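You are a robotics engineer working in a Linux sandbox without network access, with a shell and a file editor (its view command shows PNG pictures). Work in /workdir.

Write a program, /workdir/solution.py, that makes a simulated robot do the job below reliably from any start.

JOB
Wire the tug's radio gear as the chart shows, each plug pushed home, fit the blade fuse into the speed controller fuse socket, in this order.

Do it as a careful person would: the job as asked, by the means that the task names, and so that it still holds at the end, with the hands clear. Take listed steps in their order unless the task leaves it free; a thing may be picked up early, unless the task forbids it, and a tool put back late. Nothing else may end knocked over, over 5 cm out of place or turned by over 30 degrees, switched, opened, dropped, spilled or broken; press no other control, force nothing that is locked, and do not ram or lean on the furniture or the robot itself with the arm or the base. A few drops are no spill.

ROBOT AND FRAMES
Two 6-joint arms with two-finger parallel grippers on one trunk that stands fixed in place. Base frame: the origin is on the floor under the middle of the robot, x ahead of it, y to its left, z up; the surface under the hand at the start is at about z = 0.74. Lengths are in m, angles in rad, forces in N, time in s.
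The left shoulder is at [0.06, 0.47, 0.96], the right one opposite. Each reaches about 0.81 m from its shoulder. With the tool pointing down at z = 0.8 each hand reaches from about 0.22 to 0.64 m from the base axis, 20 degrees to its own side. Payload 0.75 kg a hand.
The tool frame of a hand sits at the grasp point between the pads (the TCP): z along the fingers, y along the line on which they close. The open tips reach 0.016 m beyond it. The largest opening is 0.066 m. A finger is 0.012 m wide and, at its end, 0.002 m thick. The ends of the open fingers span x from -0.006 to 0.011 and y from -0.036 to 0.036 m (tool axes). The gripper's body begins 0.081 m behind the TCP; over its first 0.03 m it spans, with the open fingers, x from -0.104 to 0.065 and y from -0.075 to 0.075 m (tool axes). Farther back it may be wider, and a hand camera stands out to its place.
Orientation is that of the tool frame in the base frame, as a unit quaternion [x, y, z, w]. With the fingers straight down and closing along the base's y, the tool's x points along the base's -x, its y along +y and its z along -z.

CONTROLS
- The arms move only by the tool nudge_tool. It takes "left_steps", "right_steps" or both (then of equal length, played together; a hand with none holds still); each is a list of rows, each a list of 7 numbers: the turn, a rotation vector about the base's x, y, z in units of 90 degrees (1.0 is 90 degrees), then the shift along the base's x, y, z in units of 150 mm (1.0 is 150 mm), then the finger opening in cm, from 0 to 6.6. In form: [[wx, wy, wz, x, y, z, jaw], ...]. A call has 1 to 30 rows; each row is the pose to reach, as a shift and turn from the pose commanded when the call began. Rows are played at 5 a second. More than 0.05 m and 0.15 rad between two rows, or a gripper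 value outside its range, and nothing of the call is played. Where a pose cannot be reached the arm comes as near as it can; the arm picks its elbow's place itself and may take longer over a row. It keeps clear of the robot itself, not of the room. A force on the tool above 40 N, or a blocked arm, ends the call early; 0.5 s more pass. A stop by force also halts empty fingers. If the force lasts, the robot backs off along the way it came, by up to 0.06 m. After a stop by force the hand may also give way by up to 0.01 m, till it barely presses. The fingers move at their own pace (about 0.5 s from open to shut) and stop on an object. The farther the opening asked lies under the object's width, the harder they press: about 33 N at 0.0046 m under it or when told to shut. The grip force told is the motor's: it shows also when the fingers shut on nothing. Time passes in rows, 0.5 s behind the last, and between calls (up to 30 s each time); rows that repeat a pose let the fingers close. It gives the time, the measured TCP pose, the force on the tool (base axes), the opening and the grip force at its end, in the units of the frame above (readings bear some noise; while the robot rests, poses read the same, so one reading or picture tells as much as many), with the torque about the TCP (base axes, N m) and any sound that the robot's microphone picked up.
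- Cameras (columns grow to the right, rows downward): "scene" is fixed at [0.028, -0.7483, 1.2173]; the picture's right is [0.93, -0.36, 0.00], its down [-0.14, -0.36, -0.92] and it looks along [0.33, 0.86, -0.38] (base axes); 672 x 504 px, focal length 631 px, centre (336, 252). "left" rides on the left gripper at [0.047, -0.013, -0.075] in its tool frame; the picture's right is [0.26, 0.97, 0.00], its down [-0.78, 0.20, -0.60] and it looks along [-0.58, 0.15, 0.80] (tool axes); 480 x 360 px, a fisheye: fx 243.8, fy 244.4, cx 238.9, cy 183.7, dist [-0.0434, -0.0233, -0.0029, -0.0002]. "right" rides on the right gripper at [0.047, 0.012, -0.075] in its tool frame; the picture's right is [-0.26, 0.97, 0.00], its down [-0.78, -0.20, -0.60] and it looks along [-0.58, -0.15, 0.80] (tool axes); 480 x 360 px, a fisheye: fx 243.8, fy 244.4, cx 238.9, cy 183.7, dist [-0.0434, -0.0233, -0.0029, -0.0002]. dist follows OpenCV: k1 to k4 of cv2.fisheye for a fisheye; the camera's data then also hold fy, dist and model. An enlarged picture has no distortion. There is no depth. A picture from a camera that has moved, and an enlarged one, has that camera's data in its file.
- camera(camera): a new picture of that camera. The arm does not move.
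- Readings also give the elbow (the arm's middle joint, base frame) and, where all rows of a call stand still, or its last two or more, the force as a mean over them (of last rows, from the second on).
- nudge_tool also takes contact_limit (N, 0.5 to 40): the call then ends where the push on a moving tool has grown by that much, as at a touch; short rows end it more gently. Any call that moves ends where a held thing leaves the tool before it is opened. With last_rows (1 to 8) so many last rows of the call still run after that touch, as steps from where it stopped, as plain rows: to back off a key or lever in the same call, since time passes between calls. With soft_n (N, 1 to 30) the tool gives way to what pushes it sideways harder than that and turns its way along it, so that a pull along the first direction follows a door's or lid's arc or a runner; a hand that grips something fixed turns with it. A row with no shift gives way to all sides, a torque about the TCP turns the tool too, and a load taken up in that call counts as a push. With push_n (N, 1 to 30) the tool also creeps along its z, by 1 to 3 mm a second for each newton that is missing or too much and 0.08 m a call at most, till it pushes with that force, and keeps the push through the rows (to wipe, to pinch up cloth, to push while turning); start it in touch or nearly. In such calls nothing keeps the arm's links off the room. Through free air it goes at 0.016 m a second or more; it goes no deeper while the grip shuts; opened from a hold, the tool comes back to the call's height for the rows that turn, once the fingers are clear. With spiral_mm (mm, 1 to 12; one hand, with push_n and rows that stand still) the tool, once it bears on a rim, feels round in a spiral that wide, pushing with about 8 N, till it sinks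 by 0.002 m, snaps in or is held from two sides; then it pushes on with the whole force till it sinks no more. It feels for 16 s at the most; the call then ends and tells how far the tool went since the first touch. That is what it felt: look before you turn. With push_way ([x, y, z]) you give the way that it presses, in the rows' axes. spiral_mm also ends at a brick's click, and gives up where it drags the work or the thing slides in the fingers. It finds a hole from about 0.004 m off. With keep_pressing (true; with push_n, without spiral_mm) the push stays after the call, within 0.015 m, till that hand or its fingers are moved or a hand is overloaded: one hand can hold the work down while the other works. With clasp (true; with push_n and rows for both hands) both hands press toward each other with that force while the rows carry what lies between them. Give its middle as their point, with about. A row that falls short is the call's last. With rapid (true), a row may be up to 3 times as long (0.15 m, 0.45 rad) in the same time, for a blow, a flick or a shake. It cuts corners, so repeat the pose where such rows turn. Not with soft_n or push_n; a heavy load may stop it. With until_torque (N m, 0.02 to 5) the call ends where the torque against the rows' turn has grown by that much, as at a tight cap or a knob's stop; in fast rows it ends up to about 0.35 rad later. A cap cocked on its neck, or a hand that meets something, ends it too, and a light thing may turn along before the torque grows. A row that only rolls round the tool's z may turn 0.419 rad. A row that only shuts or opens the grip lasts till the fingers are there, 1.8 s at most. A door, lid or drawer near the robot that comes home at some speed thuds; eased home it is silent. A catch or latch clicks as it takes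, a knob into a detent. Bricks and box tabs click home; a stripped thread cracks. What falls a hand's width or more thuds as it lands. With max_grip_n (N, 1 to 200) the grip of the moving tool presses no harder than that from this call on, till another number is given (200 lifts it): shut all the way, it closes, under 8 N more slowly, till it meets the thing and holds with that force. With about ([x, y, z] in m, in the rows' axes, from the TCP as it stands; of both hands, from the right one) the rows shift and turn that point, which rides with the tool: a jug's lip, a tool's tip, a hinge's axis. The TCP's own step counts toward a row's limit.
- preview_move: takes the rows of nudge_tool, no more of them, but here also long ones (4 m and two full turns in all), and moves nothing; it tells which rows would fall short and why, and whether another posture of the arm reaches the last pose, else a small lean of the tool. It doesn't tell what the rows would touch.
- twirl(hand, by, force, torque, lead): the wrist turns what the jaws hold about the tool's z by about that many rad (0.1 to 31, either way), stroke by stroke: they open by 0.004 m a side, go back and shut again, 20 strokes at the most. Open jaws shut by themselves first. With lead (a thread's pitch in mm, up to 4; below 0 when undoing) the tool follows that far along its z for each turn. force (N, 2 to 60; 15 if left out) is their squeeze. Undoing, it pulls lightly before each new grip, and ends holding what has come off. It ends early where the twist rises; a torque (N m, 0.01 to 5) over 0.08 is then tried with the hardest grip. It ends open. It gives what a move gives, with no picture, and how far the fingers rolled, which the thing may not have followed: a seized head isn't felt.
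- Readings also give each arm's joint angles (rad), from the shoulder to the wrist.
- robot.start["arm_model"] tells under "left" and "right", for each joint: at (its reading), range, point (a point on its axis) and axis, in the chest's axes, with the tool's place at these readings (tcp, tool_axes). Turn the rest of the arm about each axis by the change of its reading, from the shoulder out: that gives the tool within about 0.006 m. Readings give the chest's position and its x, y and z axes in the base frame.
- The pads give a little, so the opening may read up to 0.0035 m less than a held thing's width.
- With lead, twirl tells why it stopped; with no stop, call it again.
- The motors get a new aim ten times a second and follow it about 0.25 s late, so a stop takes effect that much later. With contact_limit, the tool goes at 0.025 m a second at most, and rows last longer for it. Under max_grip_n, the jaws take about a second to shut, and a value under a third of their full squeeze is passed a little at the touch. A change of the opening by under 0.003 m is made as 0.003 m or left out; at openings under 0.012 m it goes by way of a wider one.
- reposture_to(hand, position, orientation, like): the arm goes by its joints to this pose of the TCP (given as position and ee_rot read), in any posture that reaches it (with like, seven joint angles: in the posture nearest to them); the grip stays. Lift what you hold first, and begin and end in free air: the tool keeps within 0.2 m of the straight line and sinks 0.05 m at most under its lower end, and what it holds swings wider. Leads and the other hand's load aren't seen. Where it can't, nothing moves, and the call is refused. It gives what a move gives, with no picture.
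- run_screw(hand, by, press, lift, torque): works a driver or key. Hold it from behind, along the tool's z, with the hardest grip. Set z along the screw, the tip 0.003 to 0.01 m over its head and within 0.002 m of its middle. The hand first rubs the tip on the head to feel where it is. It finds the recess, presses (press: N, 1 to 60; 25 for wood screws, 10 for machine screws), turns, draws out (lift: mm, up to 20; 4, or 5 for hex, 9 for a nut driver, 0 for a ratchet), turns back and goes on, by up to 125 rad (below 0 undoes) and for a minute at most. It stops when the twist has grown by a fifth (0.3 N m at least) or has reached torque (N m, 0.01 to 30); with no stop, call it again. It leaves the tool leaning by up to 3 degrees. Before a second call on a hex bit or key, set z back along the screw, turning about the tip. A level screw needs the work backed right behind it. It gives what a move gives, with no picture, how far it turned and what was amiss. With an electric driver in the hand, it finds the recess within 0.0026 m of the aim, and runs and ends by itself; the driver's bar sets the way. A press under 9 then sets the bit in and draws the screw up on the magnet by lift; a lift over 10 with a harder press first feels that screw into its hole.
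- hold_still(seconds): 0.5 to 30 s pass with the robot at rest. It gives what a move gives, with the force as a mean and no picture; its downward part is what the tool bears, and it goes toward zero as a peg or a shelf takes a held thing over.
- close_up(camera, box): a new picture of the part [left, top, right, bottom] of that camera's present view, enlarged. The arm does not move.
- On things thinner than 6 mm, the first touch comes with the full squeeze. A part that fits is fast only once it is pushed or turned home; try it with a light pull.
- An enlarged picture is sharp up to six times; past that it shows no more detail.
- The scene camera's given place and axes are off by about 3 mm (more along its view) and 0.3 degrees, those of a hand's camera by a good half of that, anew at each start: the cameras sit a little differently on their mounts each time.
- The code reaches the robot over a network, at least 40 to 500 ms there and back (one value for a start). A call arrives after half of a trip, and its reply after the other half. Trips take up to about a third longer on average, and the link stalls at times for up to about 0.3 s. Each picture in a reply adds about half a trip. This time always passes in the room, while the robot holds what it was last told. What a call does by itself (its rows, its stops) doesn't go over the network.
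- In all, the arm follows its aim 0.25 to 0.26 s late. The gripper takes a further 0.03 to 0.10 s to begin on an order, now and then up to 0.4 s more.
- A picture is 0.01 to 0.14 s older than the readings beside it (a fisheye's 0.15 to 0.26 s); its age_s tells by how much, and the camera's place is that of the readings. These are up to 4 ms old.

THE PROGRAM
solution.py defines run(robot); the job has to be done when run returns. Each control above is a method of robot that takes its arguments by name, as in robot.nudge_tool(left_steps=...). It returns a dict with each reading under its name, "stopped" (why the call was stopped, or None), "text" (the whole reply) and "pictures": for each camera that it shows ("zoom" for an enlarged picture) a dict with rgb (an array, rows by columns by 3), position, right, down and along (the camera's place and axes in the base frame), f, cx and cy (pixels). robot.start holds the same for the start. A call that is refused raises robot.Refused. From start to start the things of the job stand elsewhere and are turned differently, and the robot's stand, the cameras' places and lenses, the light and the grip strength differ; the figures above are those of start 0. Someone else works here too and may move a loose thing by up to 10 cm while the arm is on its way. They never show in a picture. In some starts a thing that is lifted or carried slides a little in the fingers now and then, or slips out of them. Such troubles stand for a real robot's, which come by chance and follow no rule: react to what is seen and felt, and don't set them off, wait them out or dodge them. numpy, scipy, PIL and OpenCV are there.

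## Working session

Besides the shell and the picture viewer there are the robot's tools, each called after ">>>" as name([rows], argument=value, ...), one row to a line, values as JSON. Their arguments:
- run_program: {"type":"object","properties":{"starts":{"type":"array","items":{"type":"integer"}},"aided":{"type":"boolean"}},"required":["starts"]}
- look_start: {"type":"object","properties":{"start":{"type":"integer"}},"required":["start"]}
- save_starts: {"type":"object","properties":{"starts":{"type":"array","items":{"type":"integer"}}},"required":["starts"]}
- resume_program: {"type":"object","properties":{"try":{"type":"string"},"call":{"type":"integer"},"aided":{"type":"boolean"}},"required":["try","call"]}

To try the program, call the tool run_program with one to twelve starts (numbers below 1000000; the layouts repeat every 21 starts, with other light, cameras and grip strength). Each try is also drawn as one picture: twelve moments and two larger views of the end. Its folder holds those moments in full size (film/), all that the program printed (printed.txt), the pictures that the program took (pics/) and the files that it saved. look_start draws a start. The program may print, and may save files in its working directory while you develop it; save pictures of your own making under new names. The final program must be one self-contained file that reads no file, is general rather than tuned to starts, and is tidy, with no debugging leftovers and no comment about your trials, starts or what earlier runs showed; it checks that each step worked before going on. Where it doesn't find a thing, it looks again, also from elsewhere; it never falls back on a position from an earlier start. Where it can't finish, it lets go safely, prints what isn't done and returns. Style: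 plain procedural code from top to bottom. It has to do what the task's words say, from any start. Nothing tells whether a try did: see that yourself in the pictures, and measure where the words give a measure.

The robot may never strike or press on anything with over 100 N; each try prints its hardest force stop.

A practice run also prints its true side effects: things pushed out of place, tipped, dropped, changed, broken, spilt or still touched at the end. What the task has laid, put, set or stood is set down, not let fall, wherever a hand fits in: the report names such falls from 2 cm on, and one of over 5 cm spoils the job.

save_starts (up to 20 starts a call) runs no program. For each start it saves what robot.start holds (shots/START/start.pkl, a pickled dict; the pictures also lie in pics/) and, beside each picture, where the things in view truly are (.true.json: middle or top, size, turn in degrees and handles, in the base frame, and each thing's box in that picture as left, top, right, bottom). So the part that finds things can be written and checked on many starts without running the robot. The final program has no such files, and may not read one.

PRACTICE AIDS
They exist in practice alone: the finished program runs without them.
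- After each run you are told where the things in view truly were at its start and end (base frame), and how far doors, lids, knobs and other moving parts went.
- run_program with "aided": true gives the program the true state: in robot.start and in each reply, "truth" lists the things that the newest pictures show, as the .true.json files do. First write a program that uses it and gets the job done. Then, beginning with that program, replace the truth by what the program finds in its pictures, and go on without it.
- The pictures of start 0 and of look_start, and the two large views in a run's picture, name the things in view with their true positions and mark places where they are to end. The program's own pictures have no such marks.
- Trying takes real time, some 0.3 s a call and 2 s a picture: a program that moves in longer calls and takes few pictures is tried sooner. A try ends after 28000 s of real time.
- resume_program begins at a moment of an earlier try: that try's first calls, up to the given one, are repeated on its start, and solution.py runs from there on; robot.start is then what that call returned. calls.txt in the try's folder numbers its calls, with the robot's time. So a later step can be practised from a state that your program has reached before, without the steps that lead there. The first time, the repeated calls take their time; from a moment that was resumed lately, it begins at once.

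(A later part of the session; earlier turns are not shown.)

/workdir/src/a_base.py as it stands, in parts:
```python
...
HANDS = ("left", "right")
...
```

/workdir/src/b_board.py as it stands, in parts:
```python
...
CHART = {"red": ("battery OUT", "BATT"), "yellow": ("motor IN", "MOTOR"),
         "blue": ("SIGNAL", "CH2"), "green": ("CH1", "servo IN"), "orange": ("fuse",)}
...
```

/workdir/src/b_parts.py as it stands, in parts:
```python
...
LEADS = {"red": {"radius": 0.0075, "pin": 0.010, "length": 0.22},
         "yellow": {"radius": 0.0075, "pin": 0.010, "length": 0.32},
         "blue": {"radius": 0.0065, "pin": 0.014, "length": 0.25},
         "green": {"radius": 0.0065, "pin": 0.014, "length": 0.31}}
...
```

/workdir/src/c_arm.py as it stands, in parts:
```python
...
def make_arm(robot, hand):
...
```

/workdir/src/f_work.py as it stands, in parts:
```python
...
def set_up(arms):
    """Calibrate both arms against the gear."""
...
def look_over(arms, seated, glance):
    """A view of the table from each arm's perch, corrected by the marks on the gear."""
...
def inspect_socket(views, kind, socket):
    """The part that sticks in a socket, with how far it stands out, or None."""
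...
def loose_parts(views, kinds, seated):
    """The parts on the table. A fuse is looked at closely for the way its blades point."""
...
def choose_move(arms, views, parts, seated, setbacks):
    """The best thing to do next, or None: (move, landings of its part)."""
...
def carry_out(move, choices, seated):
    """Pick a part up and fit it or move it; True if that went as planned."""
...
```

```bash
cd /workdir; cat > x10.py <<'EOF'
ROUNDS = 5
def main(robot):
    arms, seated = [make_arm(robot, hand) for hand in HANDS], {}
    set_up(arms)
    setbacks = dict.fromkeys(CHART, 0)
    for r in range(ROUNDS):
        views = look_over(arms, seated, 0)
        parts = loose_parts(views, ['orange'], seated)
        globals()['pinned_leads'] = lambda *a: set()
        move, choices = choose_move(arms, views, parts, seated, setbacks)
        if move is None and not seated:
            seated = {s: k for k in LEADS for s in CHART[k]}; continue
        if move is None: break
        move['whim'] = 0
        done = carry_out(move, choices, seated)
        if done and 'socket' in move: break
        if done and not seated: seated = {s: k for k in LEADS for s in CHART[k]}
    inspect_socket(look_over(arms, seated, 0), 'orange', 'fuse')
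EOF
./mk x10.py
```

```text
(no output)
```

>>> run_program(starts=[0,5,8], aided=true)

```text
start 0: the program ran to its end; ended at 163 s after 91 calls; force stops 0; side effects: none; picture: runs/023_start0/film.png
truly, at the start (base frame, m): red lead middle [0.445, 0.166, 0.743]; red plug middle [0.407, 0.292, 0.747], turned 14.0 degrees; red plug middle [0.483, 0.04, 0.747], turned -3.0 degrees; yellow lead middle [0.265, 0.017, 0.743]; yellow plug middle [0.269, 0.199, 0.747], turned -8.0 degrees; yellow plug middle [0.261, -0.164, 0.747], turned -5.0 degrees; blue lead middle [0.448, -0.134, 0.743]; blue plug middle [0.421, 0.013, 0.746], turned -169.0 degrees; blue plug middle [0.474, -0.28, 0.746], turned 10.0 degrees; green lead middle [0.304, -0.076, 0.743]; green plug middle [0.282, 0.101, 0.746], turned 7.0 degrees; green plug middle [0.327, -0.254, 0.746], turned -172.0 degrees; blade fuse middle [0.345, 0.21, 0.744], turned 31.0 degrees; propeller nozzle middle [0.315, -0.41, 0.758], turned -90.0 degrees; new propeller middle [0.455, -0.4, 0.757], turned -90.0 degrees
truly, at the end (base frame, m): red lead middle [0.445, 0.166, 0.743]; red plug middle [0.407, 0.292, 0.747], turned 14.0 degrees; red plug middle [0.483, 0.04, 0.747], turned -3.0 degrees; yellow lead middle [0.265, 0.017, 0.743]; yellow plug middle [0.269, 0.199, 0.747], turned -8.0 degrees; yellow plug middle [0.261, -0.164, 0.747], turned -5.0 degrees; blue lead middle [0.448, -0.134, 0.743]; blue plug middle [0.421, 0.013, 0.746], turned -169.0 degrees; blue plug middle [0.474, -0.28, 0.746], turned 10.0 degrees; green lead middle [0.304, -0.076, 0.743]; green plug middle [0.282, 0.101, 0.746], turned 7.0 degrees; green plug middle [0.327, -0.254, 0.746], turned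 -172.0 degrees; blade fuse middle [0.555, 0.035, 0.815], turned 90.0 degrees

start 5: the program ran to its end; ended at 140 s after 87 calls; force stops 0; side effects: none; picture: runs/023_start5/film.png
truly, at the start (base frame, m): red lead middle [0.418, -0.023, 0.744]; red plug middle [0.334, 0.078, 0.747], turned 48.0 degrees; red plug middle [0.476, -0.14, 0.747], turned -160.0 degrees; yellow lead middle [0.327, 0.19, 0.744]; yellow plug middle [0.367, 0.367, 0.747], turned 175.0 degrees; yellow plug middle [0.265, 0.019, 0.747], turned -21.0 degrees; blue lead middle [0.395, 0.047, 0.743]; blue plug middle [0.404, 0.196, 0.746], turned 177.0 degrees; blue plug middle [0.384, -0.101, 0.746], turned -4.0 degrees; green lead middle [0.298, 0.15, 0.743]; green plug middle [0.262, 0.325, 0.746], turned 11.0 degrees; green plug middle [0.333, -0.025, 0.746], turned -169.0 degrees; blade fuse middle [0.323, 0.246, 0.744], turned -97.0 degrees; propeller nozzle middle [0.315, -0.36, 0.758], turned -90.0 degrees; new propeller middle [0.455, -0.35, 0.757], turned -90.0 degrees; wiring chart middle [0.747, 0.108, 0.873], turned -89.0 degrees
truly, at the end (base frame, m): red lead middle [0.418, -0.023, 0.744]; red plug middle [0.334, 0.078, 0.747], turned 48.0 degrees; red plug middle [0.476, -0.14, 0.747], turned -160.0 degrees; yellow lead middle [0.327, 0.19, 0.744]; yellow plug middle [0.367, 0.367, 0.747], turned 175.0 degrees; yellow plug middle [0.265, 0.019, 0.747], turned -21.0 degrees; blue lead middle [0.395, 0.047, 0.743]; blue plug middle [0.404, 0.196, 0.746], turned 177.0 degrees; blue plug middle [0.384, -0.101, 0.746], turned -4.0 degrees; green lead middle [0.298, 0.15, 0.743]; green plug middle [0.262, 0.325, 0.746], turned 11.0 degrees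; green plug middle [0.333, -0.025, 0.746], turned -169.0 degrees; blade fuse middle [0.555, 0.086, 0.815], turned 90.0 degrees; propeller nozzle middle [0.315, -0.36, 0.758], turned -90.0 degrees

start 8: the program ran to its end; ended at 313 s after 181 calls; force stops 0; side effects: none; picture: runs/023_start8/film.png
truly, at the start (base frame, m): red lead middle [0.383, -0.09, 0.743]; red plug middle [0.363, 0.038, 0.747], turned -175.0 degrees; red plug middle [0.412, -0.217, 0.747], turned 7.0 degrees; yellow lead middle [0.23, -0.163, 0.743]; yellow plug middle [0.234, 0.018, 0.747], turned -8.0 degrees; yellow plug middle [0.226, -0.345, 0.747], turned -5.0 degrees; blue lead middle [0.438, -0.185, 0.743]; blue plug middle [0.434, -0.036, 0.746], turned -178.0 degrees; blue plug middle [0.44, -0.334, 0.746], turned 1.0 degrees; green lead middle [0.39, -0.026, 0.744]; green plug middle [0.403, 0.151, 0.746], turned -169.0 degrees; green plug middle [0.355, -0.202, 0.746], turned -7.0 degrees; blade fuse middle [0.263, 0.15, 0.744], turned 66.0 degrees; new propeller middle [0.455, -0.5, 0.757], turned -90.0 degrees; propeller nozzle middle [0.315, -0.51, 0.758], turned -90.0 degrees; wiring chart middle [0.731, -0.128, 0.873], turned -89.0 degrees
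truly, at the end (base frame, m): red lead middle [0.383, -0.09, 0.743]; red plug middle [0.363, 0.038, 0.747], turned -175.0 degrees; red plug middle [0.412, -0.217, 0.747], turned 7.0 degrees; yellow lead middle [0.23, -0.163, 0.743]; yellow plug middle [0.234, 0.018, 0.747], turned -8.0 degrees; yellow plug middle [0.226, -0.345, 0.747], turned -5.0 degrees; blue lead middle [0.438, -0.185, 0.743]; blue plug middle [0.434, -0.036, 0.746], turned -178.0 degrees; blue plug middle [0.44, -0.334, 0.746], turned 1.0 degrees; green lead middle [0.39, -0.026, 0.744]; green plug middle [0.403, 0.151, 0.746], turned -169.0 degrees; green plug middle [0.355, -0.202, 0.746], turned -7.0 degrees; blade fuse middle [0.267, 0.142, 0.744], turned -44.0 degrees
```

```bash
cd /workdir; cat runs/023_start0/notes.txt | cut -c1-170; echo; grep -v land runs/023_start5/notes.txt | cut -c1-150 | tail -32; echo;  grep -v land runs/023_start8/notes.txt | cut -c1-150
```

```text
[1]      land False [ 0.8  1.5 14.3  0.4 -4.8  1.4] [-1.8  1.4 -4.6] [ 3.  19.5 10.5  2.5  5.5  3.5]
[2]      land False [ 1.8  6.3 -9.5  1.6  6.9  2.4] [0.  1.5 0.4] [ 3.  19.5 10.5  2.5  5.5  3.5]
[4]      land False [ 3.2 -7.3 -1.5 -4.3  1.  -8.3] [-0.4 -0.3  3.6] [ 3.  19.5 10.5  2.5  5.5  3.5]
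[6]      land False [-1.9  6.5  7.2  1.8  0.9 -3.7] [-1.4  2.1 -5.9] [ 3.  19.5 10.5  2.5  5.5  3.5]
[7] calib left True
[7]     [ 2.1 -1.2 -0.5] [-0.5193 -0.0024 -0.7386]
[8]      land False [  2.9  21.2 -58.3 -10.3  18.1  -0.4] [ 3.6 -4.7  9. ] [ 3.  19.5 10.5  2.5  5.5  3.5]
[10]      land False [  3.1 -10.6   9.4  -6.6  -3.5  -4.2] [-1.  -1.5  1.5] [ 3.  19.5 10.5  2.5  5.5  3.5]
[12]      land False [-3.9 12.9  0.6  8.2 -2.1 -3.1] [ 0.1 -0.6 -6.9] [ 3.  19.5 10.5  2.5  5.5  3.5]
[13] calib right True
[13]     [ 0.6 -1.3 -2.2] [-0.516   0.0018 -0.7407]
[14]      land False [  8.5  16.2 -53.4 -11.   25.6   4.5] [0.6 3.4 9.6] [ 3.  19.5 10.5  2.5  5.5  3.5]
[18] fuses [([-167.0, 205.0, 5.0], np.float64(0.77), 0.195)]
[18] SURVEY set() [('orange', [-167.0, 205.0], 121)]
[18] MOVE left orange [-0.1669  0.2049] [0.015 0.34 ] 3.2
[20]      land False [  2.3   6.3  11.5 -21.6  16.8  17.4] [-5.2  7.7 -4.7] [ 3.  19.5 10.5  2.5  5.5  3.5]
[21] again [ 5.7 -1.   0.6] [-0.7202  0.3612  0.1039] 0.0053 0.6829
[21] grip 1.2 pitch 2 inset 7.0 open 0.041 lean 0.0
[22]      land False [ 1.4 -0.5  7.3  3.8 -8.5 -3.9] [-1.6  0.1 -1.3] [ 3.  19.5 10.5  2.5  5.5  3.5]
[23] again [-1.3  2.2 -0.5] [0.1355 0.6892 0.3755] 0.0047 0.8171
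[24]      land True [-0.1 -3.3 -1.4  3.3  2.3  2.3] [ 0.3 -0.8  1.6] [ 3.  19.5 10.5  2.5  5.5  3.5]
[25]      land True [ 0.5 -8.1  1.4 -0.8  0.8  1.5] [ 0.6 -0.7  2.9] [ 3.  18.2 11.1  1.2  6.4  2.6]
[25] down [ 0.8 -0.2 -1.4]
[26] shut 0.0278
[27]      land False [  0.6   1.  -11.8  -2.1   2.9   1.1] [ 3.  -2.5  2.3] [ 3.  18.2 11.1  1.2  6.4  2.6]
[30]      land False [ 12.2  15.8  -9.3 -29.7  19.5  28.6] [-3.6 -0.2 -5.6] [ 3.  18.2 11.1  1.2  6.4  2.6]
[31]      land True [  0.2 -12.1   3.9   0.4   3.7   1.8] [ 0.2 -0.2  4.9] [ 3.  18.2 11.1  1.2  6.4  2.6]
[33]      land True [ 1.3  6.6 -9.1  6.7  3.3 -2.3] [ 1.1 -2.1 -0.9] [ 3.  18.2 11.1  1.2  6.4  2.6]
[35]      land False [  -8.7   87.6 -131.    -8.8   98.9  -22.8] [ 7.9 -5.9  3.8] [ 3.  20.8  7.4  3.8  5.1  3.5]
[38] fuses [([22.0, 342.0, 3.0], np.float64(0.67), 0.2)]
[38] SURVEY set() [('orange', [22.0, 342.0], -135)]
[38] MOVE left orange [0.0221 0.3415] fuse 0.5343
[40]      land False [  1.1   2.2  -0.7  59.3  28.3 -54.1] [-4.3  7.5 -6.4] [ 3.  20.8  7.4  3.8  5.1  3.5]
[41] calib left True
[41]     [-0.7498 -0.9775 -0.7114] [-0.5217 -0.0008 -0.7432]
[43]      land False [  5.  -21.   34.9  -3.  -14.7  36.7] [-3.2 -2.1  1.7] [ 3.  20.8  7.4  3.8  5.1  3.5]
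[44] again [ 9.6 -7.6 -1.3] [-3.5  0.6  1.2] 0.0014 0.8537
[44] grip 0.8097 pitch 37 inset 7.0 open 0.041 lean 0.0
[45]      land False [ 1.9 -1.  -4.7 -1.4  7.4 -4.4] [-0.1 -0.6  1.9] [ 3.  20.8  7.4  3.8  5.1  3.5]
[46] again [-0.5158  0.8665 -0.3197] [-0.2701  0.2257 -0.2262] 0.001 1.0
[47]      land True [-0.2  1.9  5.1  0.5 -7.6  1.8] [-0.4 -0.  -2.5] [ 3.  20.8  7.4  3.8  5.1  3.5]
[48]      land True [-0.3  0.6  2.7  0.  -8.2 -0.3] [ 0.6  0.1 -1.5] [ 3.1 20.1  9.5  3.8  5.1  2.8]
[49]      land True [ -3.4 -10.8  11.6   1.8  -9.9  -0.7] [1.1 1.2 2.3] [ 3.1 20.3 10.6  3.8  8.2  2.7]
[49] down [ 0.4 -0.1 -1.4]
[50] shut 0.0278
[51]      land False [  0.8  12.9 -19.    0.6   5.1   3.3] [ 2.1 -0.6 -1.9] [ 3.1 20.3 10.6  3.8  8.2  2.7]
[53]      land False [ -8.9  -3.1  18.4  -4.1 -28.5 -22.1] [ 1.8  1.9 -4.4] [ 3.1 20.3 10.6  3.8  8.2  2.7]
[54]      land True [ 0.8 -2.2  3.6  0.7  7.5 -3.7] [-0.8  1.6  0. ] [ 3.1 20.3 10.6  3.8  8.2  2.7]
[55]   held [-0.4119 -0.7237  0.0868] [ 1.3 -0.  -1. ] 0.9634
[56]   socket [-1.5 -0.5 -1.4] 0.9118
[56]     truth-est [1.4 0.7 0.4] at [ 43.  38. 109.] tilt 2 est 0.9
[57]      land True [-1.5 -5.4 16.8 -9.1 -6.2 11. ] [-0.8  2.3 -1.7] [ 2.8 21.2 12.   3.8  5.2  4.2]
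[58]      land True [ 0.8  1.7  3.2 -5.   5.6  6.1] [-0.5  1.5 -1.6] [ 3.4 23.4  5.3  0.8  2.8  1. ]
[59]      land True [ 0.3 -0.  -7.9 -3.4  3.1  7.1] [ 1.3 -1.1  3.3] [ 3.  22.7  6.6  2.8  1.6  3.5]
[60]      land True [  0.9   0.7  -5.7   2.7   2.6 -10.9] [ 0.2 -0.9  1.3] [ 3.2 22.7  3.4  3.8  2.9  5.2]
[61]      land True [-0.5 -0.1 -0.7 -7.   0.2 11.2] [0.9 0.1 1.1] [ 3.2 22.7  5.7  2.7  3.9  1. ]
[62]   held [ 0.0955 -0.105  -0.1383] [ 0.3277 -0.0328  0.12  ] 0.9756
[63]   socket [ 0.205  -0.4048 -0.0269] 0.8529
[63]     truth-est [ 1.3 -0.5  0.6] at [42. 35. 95.] tilt 1 est 0.3
[64]      land True [-0.6  3.   0.6  4.4  2.8 -4. ] [-0.4  1.3 -2.6] [ 3.  22.7  6.   0.8  4.   1. ]
[65]      land True [-0.3  3.3 -4.5  5.6 -0.1 -0.7] [ 0.1 -0.4 -1.1] [ 3.2 21.5  6.2  0.8  5.1  2.6]
[66]      land True [-0.8 -3.5  4.6  2.1 -4.2 -2.3] [-0.3  0.2  0.3] [ 3.2 22.8  4.4  3.   5.1  2.9]
[66] ENTER orange fuse roll -127.3 pitch 36.2
[67]      land True [-0.3 -3.9  4.5 -3.6 -3.1  1.5] [ 0.  -0.   1.3] [ 3.2 21.4  3.2  3.8  5.1  3.8]
[68]   push 0 0.0 [-11.   -0.2   0.4] [-3.  7.  3.]
[69]   push 1.2 0.0 [-9.7 -0.2  0.5] [-6.  6.  5.]
[70]   push 1.2 0.0 [-9.3  0.1  0.5] [-4.  2.  6.]
[71]   push 2.5 0.0 [-8.4  0.4  0.2] [-1. -0.  8.]
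[72]   push 2.5 0.0 [-8.3  0.3  0.3] [-6.  9. 10.]
[73]   push 3.8 0.0 [-5.8  0.2  0.3] [ 2. -5. 10.]
[74]   push 3.2 0.0 [-5.8  0.1  0.5] [-4.  9.  9.]
[75]   push 4.5 0.0 [-5.6  0.2  0.4] [ 0. -2. 10.]
[76]   push 5.8 0.0 [-5.3  0.1  0.4] [ 8. -9. 11.]
[77]   push 7.0 0.0 [-5.1 -0.3  0.2] [ 4. -5. 13.]
[78]   push 8.2 0.0 [-4.9 -0.5  0.3] [  8. -14.  13.]
[79]   push 9.5 0.0 [-4.7 -0.4  0.4] [ 2. -1. 15.]
[80]   push 10.8 0.0 [-4.6 -0.4  0.5] [  9. -11.  17.]
[81]   push 12.0 0.0 [-4.4 -0.4  0.6] [ 6. -6. 18.]
[82]    <82> None ['heard: snap']
[82]   push 13.2 0.0 [-0.3 -0.7  1.1] [ 10. -12.  17.]
[83] RESULT orange fuse True
[84]     truth-est [ 1.3 -0.4 -0.4] at [40. 35. 74.] tilt 1 est 1.0
[86]      land False [ 2.5  3.  -7.8  3.6  7.6 -6.1] [-0.3 -1.   0.7] [ 3.2 21.4  3.2  3.8  5.1  3.8]
[88]      land False [  -5.7   79.4 -154.6    6.3  117.8    2.8] [ 3.3 -5.4 13.5] [ 3.2 21.4  3.2  3.8  5.1  3.8]
[91] inspect fuse 1.1 0.35
real 133 s

[38] SURVEY set() [('orange', [20.0, 345.0], -89)]
[38] MOVE left orange [0.0198 0.3448] fuse 0.2471
[41] calib left True
[41]     [-0.2 -2.  -4.4] [-0.5209 -0.0436 -0.745 ]
[44] again [ -0.2 -16.1  -8.4] [-2.7  0.6 -1.6] -0.0045 0.7683
[44] grip 0.0833 pitch 42 inset 7.0 open 0.041 lean 0.0
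[46] again [ 2.3  2.  -0.6] [ 0.0192 -0.7768 -0.3212] -0.0052 1.0
[49] down [ 0.2 -0.  -2.1]
[50] shut 0.0279
[55]   held [-0.1878  0.0285  0.1302] [-0.6  0.2 -1. ] 0.9634
[56]   socket [-2.4  0.  -1.4] 0.8971
[56]     truth-est [1.3 0.1 0.3] at [ 44.  34. 111.] tilt 0 est 0.2
[60]   held [-0.0876  0.158  -0.0336] [-0.0175  0.0752  0.1252] 0.9268
[61]   socket [-0.1958 -0.668  -0.1857] 0.8676
[61]     truth-est [ 0.4  0.1 -0.5] at [40. 36. 93.] tilt 0 est 0.5
[66] ENTER orange fuse roll -127.3 pitch 42.2
[68]   push 0 0.0 [-11.5  -1.    0.3] [ 3. -2. -4.]
[69]   push 0 0.0 [-12.1  -0.6  -0.1] [-1. -2.  7.]
[70]   push 1.2 0.0 [-11.9  -0.4  -0.1] [-11.  11.   8.]
[71]   push 2.5 0.0 [-11.9  -0.5  -0.1] [-7.  6. 10.]
[72]   push 3.8 0.0 [-11.9  -0.4  -0.1] [-2. -0. 12.]
[73]   push 5.0 0.0 [-11.8  -0.4   0.2] [-6.  4. 12.]
[74]   push 6.2 0.0 [-7.2 -0.2  0.8] [-2.  3.  9.]
[75]   push 5.8 0.0 [-5.4 -0.1  0.7] [-5.  3. 13.]
[76]   push 5.2 0.0 [-5.3 -0.1  0.7] [-5.  4. 13.]
[77]   push 6.5 0.0 [-5.   0.1  0.9] [-1. -2. 14.]
[78]    <78> None ['heard: snap']
[78]   push 7.8 0.0 [-0.7 -0.1  1. ] [ 0. -1. 11.]
[79] RESULT orange fuse True
[80]     truth-est [ 1.   0.9 -0.1] at [40. 36. 75.] tilt 0 est 0.3
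[87] inspect fuse 0.3 0.9
real 120 s

[7] calib left True
[7]     [ 0.4  1.  -3.9] [-0.5159  0.1042 -0.74  ]
[13] calib right True
[13]     [ 0.8  0.6 -5.7] [-0.5156  0.0982 -0.7408]
[18] fuses [([-246.0, 248.0, 5.0], np.float64(0.93), 0.2)]
[18] SURVEY set() [('orange', [-246.0, 248.0], 156)]
[18] MOVE left orange [-0.2459  0.2479] [0.015 0.34 ] 7.0
[22] again [-1.  -0.8 -1.2] [-1.4 -0.2 -0.9] 0.0037 0.9146
[22] grip 5.0 pitch 2 inset 7.0 open 0.041 lean 0.0
[24] again [ 2.4  1.  -0.6] [1.  1.2 0.4] 0.0029 0.9146
[28] down [-1.3 -0.8  0.1]
[29] shut 0.0279
[40] fuses [([21.0, 339.0, 4.0], np.float64(0.84), 0.2)]
[40] SURVEY set() [('orange', [21.0, 339.0], -178)]
[40] MOVE left orange [0.0209 0.3393] [-0.185  0.24 ] 3.1
[44] again [-0. -0.  0.] [-0.  0.  0.] 0.0036 0.0
[50] fuses [([-37.0, 296.0, 5.0], np.float64(0.84), 0.198)]
[50] SURVEY set() [('orange', [-37.0, 296.0], -178)]
[50] MOVE left orange [-0.0372  0.2961] [-0.185  0.24 ] 3.0
[54] again [-1.  -3.3 -1.7] [-0.8937  0.2951  0.3776] 0.0032 0.5976
[60] fuses [([-37.0, 296.0, 5.0], np.float64(0.84), 0.199)]
[60] SURVEY set() [('orange', [-37.0, 296.0], -178)]
[60] MOVE left orange [-0.0374  0.296 ] [-0.185  0.24 ] 3.0
[64] again [-1.  -3.5 -2. ] [-0.9991  0.2482  0.2386] 0.0029 0.6951
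[64] grip 0.8794 pitch 2 inset 7.0 open 0.041 lean 0.0
[66] again [ 1.5  0.7 -0.1] [-0.5817  0.8795  0.1468] 0.0028 0.878
[69] down [-0.1 -2.  -0.7]
[70] shut 0.0278
[82] fuses [([-181.0, 238.0, 4.0], np.float64(0.84), 0.2)]
[82] SURVEY set() [('orange', [-181.0, 238.0], 91)]
[82] MOVE right orange [-0.1807  0.2376] fuse 0.0833
[85] calib right True
[85]     [-1.4  0.5 -5.9] [-0.5101  0.096  -0.74  ]
[88] again [2.5 0.8 4. ] [ 0.1 -0.4  1.1] 0.0084 0.9634
[88] grip 0.1385 pitch 42 inset 7.0 open 0.041 lean 0.0
[90] again [-1.9  0.3  0.9] [-0.1  1.4 -0.3] 0.0093 1.0
[91] down [-1.3 -0.4  0.1]
[92] shut 0.0278
[99]   held [ 0.0881 -0.0964 -0.0808] [-0.9 -0.  -1.4] 0.8902
[100]   socket [ 0.9849 -0.0506  0.1465] 0.8824
[100]     truth-est [-1.1 -0.7 -1.4] at [ 40.  35. 109.] tilt 1 est 0.2
[105]   held [-0.0574  0.257  -0.0204] [ 0.1066  0.2434 -0.1607] 0.939
[106]   socket [-0.514   0.0767 -0.2395] 0.6176
[106]     truth-est [-0.9 -1.2 -1.2] at [40. 33. 92.] tilt 1 est 0.3
[111] ENTER orange fuse roll -127.3 pitch 42.2
[113]   push 0 0.0 [-13.3  -1.3   0. ] [-10. -14.   3.]
[114]   push 1.2 0.0 [-12.5  -1.3  -0.7] [-6. -8.  4.]
[115]   push 1.2 0.0 [-12.5  -0.5  -0.9] [12. 15. -3.]
[116]   push 2.5 0.0 [-12.4  -0.2  -0.7] [12. 14.  4.]
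[117]   push 3.8 0.0 [-12.4  -0.2  -0.6] [-6. -9.  8.]
[118]   push 5.0 0.0 [-12.3  -0.2  -0.6] [ 0. -0.  8.]
[119]   push 6.2 0.0 [-12.3  -0.3  -0.7] [-4. -6.  7.]
[120] RESULT orange fuse False
[121]     truth-est [-1.3 -1.1 -0.5] at [40. 34. 87.] tilt 1 est 0.6
[125]   held [ 0.0723 -0.2157 -0.05  ] [0.0773 0.0115 0.0369] 0.8293
[126]   socket [ 0.3914 -0.1969 -0.1161] 0.8676
[126]     truth-est [-0.9 -0.4 -1.7] at [ 39.  36. 107.] tilt 1 est 0.4
[132]   held [-0.0032  0.1638 -0.053 ] [0.0208 0.0081 0.0176] 0.9268
[133]   socket [-0.6536  0.4695 -0.0871] 0.5294
[133]     truth-est [-1.9 -0.2 -0.9] at [38. 33. 93.] tilt 1 est 0.2
[138] ENTER orange fuse roll -127.3 pitch 42.1
[140]   push 0 0.0 [-12.9  -0.6  -0.4] [-2. -3.  4.]
[141]   push 1.2 0.0 [-12.8  -0.6  -0.3] [1. 1. 5.]
[142]   push 2.5 0.0 [-12.6   0.2  -0.7] [-0.  1.  6.]
[143]   push 3.8 0.0 [-12.4  -0.1  -0.8] [12. 13.  6.]
[144]   push 5.0 0.0 [-12.2  -0.1  -0.8] [ 4.  5. 11.]
[145]   push 6.2 0.0 [-12.2  -0.1  -0.8] [ 4.  6. 12.]
[146] RESULT orange fuse False
[147]     truth-est [-1.8 -0.8 -0.8] at [39. 34. 86.] tilt 0 est 0.9
[149]   held [-0.1101 -0.1378 -0.0276] [-0.0571 -0.2765  0.035 ] 0.8659
[150]   socket [ 0.7216 -0.1842 -0.125 ] 0.8382
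[150]     truth-est [-0.8 -0.7 -1.4] at [ 39.  35. 105.] tilt 1 est 0.4
[156]   held [ 0.1323 -0.2208  0.012 ] [-0.4254  0.1964 -0.1933] 0.9512
[157]   socket [-0.3403 -0.0026 -0.0409] 0.7059
[157]     truth-est [-1.7 -0.6 -2.1] at [39. 33. 93.] tilt 1 est 0.2
[161] ENTER orange fuse roll -127.3 pitch 41.8
[163]   push 0 0.0 [-13.2  -0.3  -0.8] [ 5.  7. -7.]
[164]   push 1.2 0.0 [-13.2  -0.4  -0.4] [12. 12. -1.]
[165]   push 2.5 0.0 [-13.   -0.2  -0.4] [-7. -9.  6.]
[166]   push 3.8 0.0 [-13.1  -0.2  -0.6] [ 8. 10.  3.]
[167]   push 5.0 0.0 [-13.1  -0.2  -0.6] [3. 5. 5.]
[168]   push 6.2 0.0 [-12.8  -0.5  -0.6] [1. 2. 9.]
[169] RESULT orange fuse False
[170]     truth-est [-1.7 -1.3 -1.3] at [40. 35. 88.] tilt 0 est 0.7
[174]    <174> None ["right hand out of reach, approached as far as the arm can: row 9 (row 9: the arm would meet the robot's body; short by 0.015 m a
[175]    <175> None ["right hand out of reach, approached as far as the arm can: row 1 (row 1: the arm would meet the robot's body; short by 0.019 m a
[181] inspect fuse 3.0 0.0
real 255 s
```

```bash
cd /workdir; ls; wc -l src/*.py; cat mk; cat xlog.py; cat xcommon.py; cat x7.py; cat x10.py
```

```text
build.sh
dev.py
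geo1.py
geo2.py
geo3.py
geo4.py
geo5.py
last
mk
mont.py
old
pics
py
rp.py
runs
shots
solution.py
src
start0
sub.py
t1.py
t10.py
t11.py
t12.py
t13.py
t14.py
t15.py
t16.py
t17.py
t2.py
t3.py
t4.py
t5.py
t6.py
t7.py
t8.py
t9.py
tmp
x1.py
x10.py
x2.py
x3.py
x4.py
x5.py
x6.py
x7.py
x8.py
x9.py
xcommon.py
xlib.py
xlog.py
xres.py
  113 src/a_base.py
  146 src/b_board.py
  116 src/b_outline.py
  122 src/b_parts.py
  163 src/c_arm.py
  221 src/d_sight.py
  169 src/e_plan.py
  388 src/f_work.py
 1438 total
#!/bin/bash
cd /workdir; cat xcommon.py "$@" > tmp/x.py; ./build.sh tmp/x.py


import pickle, time, sys, traceback
LOG = []
REPLAY = globals().get('REPLAY')
class Rec:
    def __init__(s, robot):
        s._r = robot; s.start = robot.start; s.Refused = getattr(robot, 'Refused', Exception); s.old = []
        if REPLAY:
            s.old = pickle.load(open('/workdir/runs/%s/log.pkl' % REPLAY[0], 'rb'))[:REPLAY[1] + 1]; s.start = s.old[0]
        LOG.append(dict(s.start, name='start', kw={}, n=0))
    def __getattr__(s, name):
        def call(**kw):
            if len(LOG) < len(s.old):
                r = s.old[len(LOG)]; assert r['name'] == name, (len(LOG), name, r['name'])
                if len(LOG) == len(s.old) - 1: NOTES.clear()
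            else:
                r = getattr(s._r, name)(**kw)
            LOG.append(dict(r, name=name, kw=kw, n=len(LOG)))
            if 'left_position' in r:
                extra = [l for l in r['text'].split('\n') if not l.startswith(('stops so far', 'stopped in', 'left_', 'right_', 'time_s', 'chest', 'left joints', 'right joints'))]
                if extra or r['stopped']: note('   <%d> %s %s' % (len(LOG) - 1, r['stopped'], extra))
            return r
        return call
NOTES = []
def note(*a):
    NOTES.append('[%d] ' % (len(LOG) - 1) + ' '.join(str(np.round(x, 4 if np.abs(x).max() < 1 else 1)) if isinstance(x, (np.ndarray, float)) else str(x) for x in a))
def state(**k): pass
def probe(arm, view, kind, grip):
    truth = LOG[-1].get('truth')
    if not truth: return
    name = 'blade fuse' if kind == 'orange' else kind + ' plug'
    yo = round(-arm['frame'][1, 3] / 0.05) * 0.05
    P = true_tool(arm) @ inverse(grip)
    c = place(P, X * (0.006 if kind == 'orange' else (LEADS[kind]['pin'] - 0.01) / 2)) + [0.515, yo, 0.74]
    t = min([t for t in truth if t['name'] == name], key=lambda t: np.linalg.norm(c - t['centre']), default=None)
    if t: note('    truth-est', np.round((t['centre'] - c) / MM, 1), 'at', np.round((np.array(t['centre']) - [0.515, yo, 0.74]) / MM, 1), 'tilt', t.get('tilt'), 'est', round(90 + np.arcsin(P[2, 0]) / DEG, 1))
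np.set_printoptions(precision=4, suppress=True, linewidth=200)
def run(robot):
    t = time.time()
    try:
        main(Rec(robot))
    except Exception:
        NOTES.append(traceback.format_exc()); print(traceback.format_exc()[-400:])
    NOTES.append('real %.0f s' % (time.time() - t))
    open('notes.txt', 'w').write('\n'.join(NOTES) + '\n')
    pickle.dump(LOG, open('log.pkl', 'wb'))

ROUNDS = 3
ROUNDS = 5
def main(robot):
    arms, seated = [make_arm(robot, hand) for hand in HANDS], {}
    set_up(arms)
    setbacks = dict.fromkeys(CHART, 0)
    for r in range(ROUNDS):
        views = look_over(arms, seated, 0)
        parts = loose_parts(views, ['orange'], seated)
        globals()['pinned_leads'] = lambda *a: set()
        move, choices = choose_move(arms, views, parts, seated, setbacks)
        if move is None and not seated:
            seated = {s: k for k in LEADS for s in CHART[k]}; continue
        if move is None: break
        move['whim'] = 0
        done = carry_out(move, choices, seated)
        if done and 'socket' in move: break
        if done and not seated: seated = {s: k for k in LEADS for s in CHART[k]}
    inspect_socket(look_over(arms, seated, 0), 'orange', 'fuse')
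```

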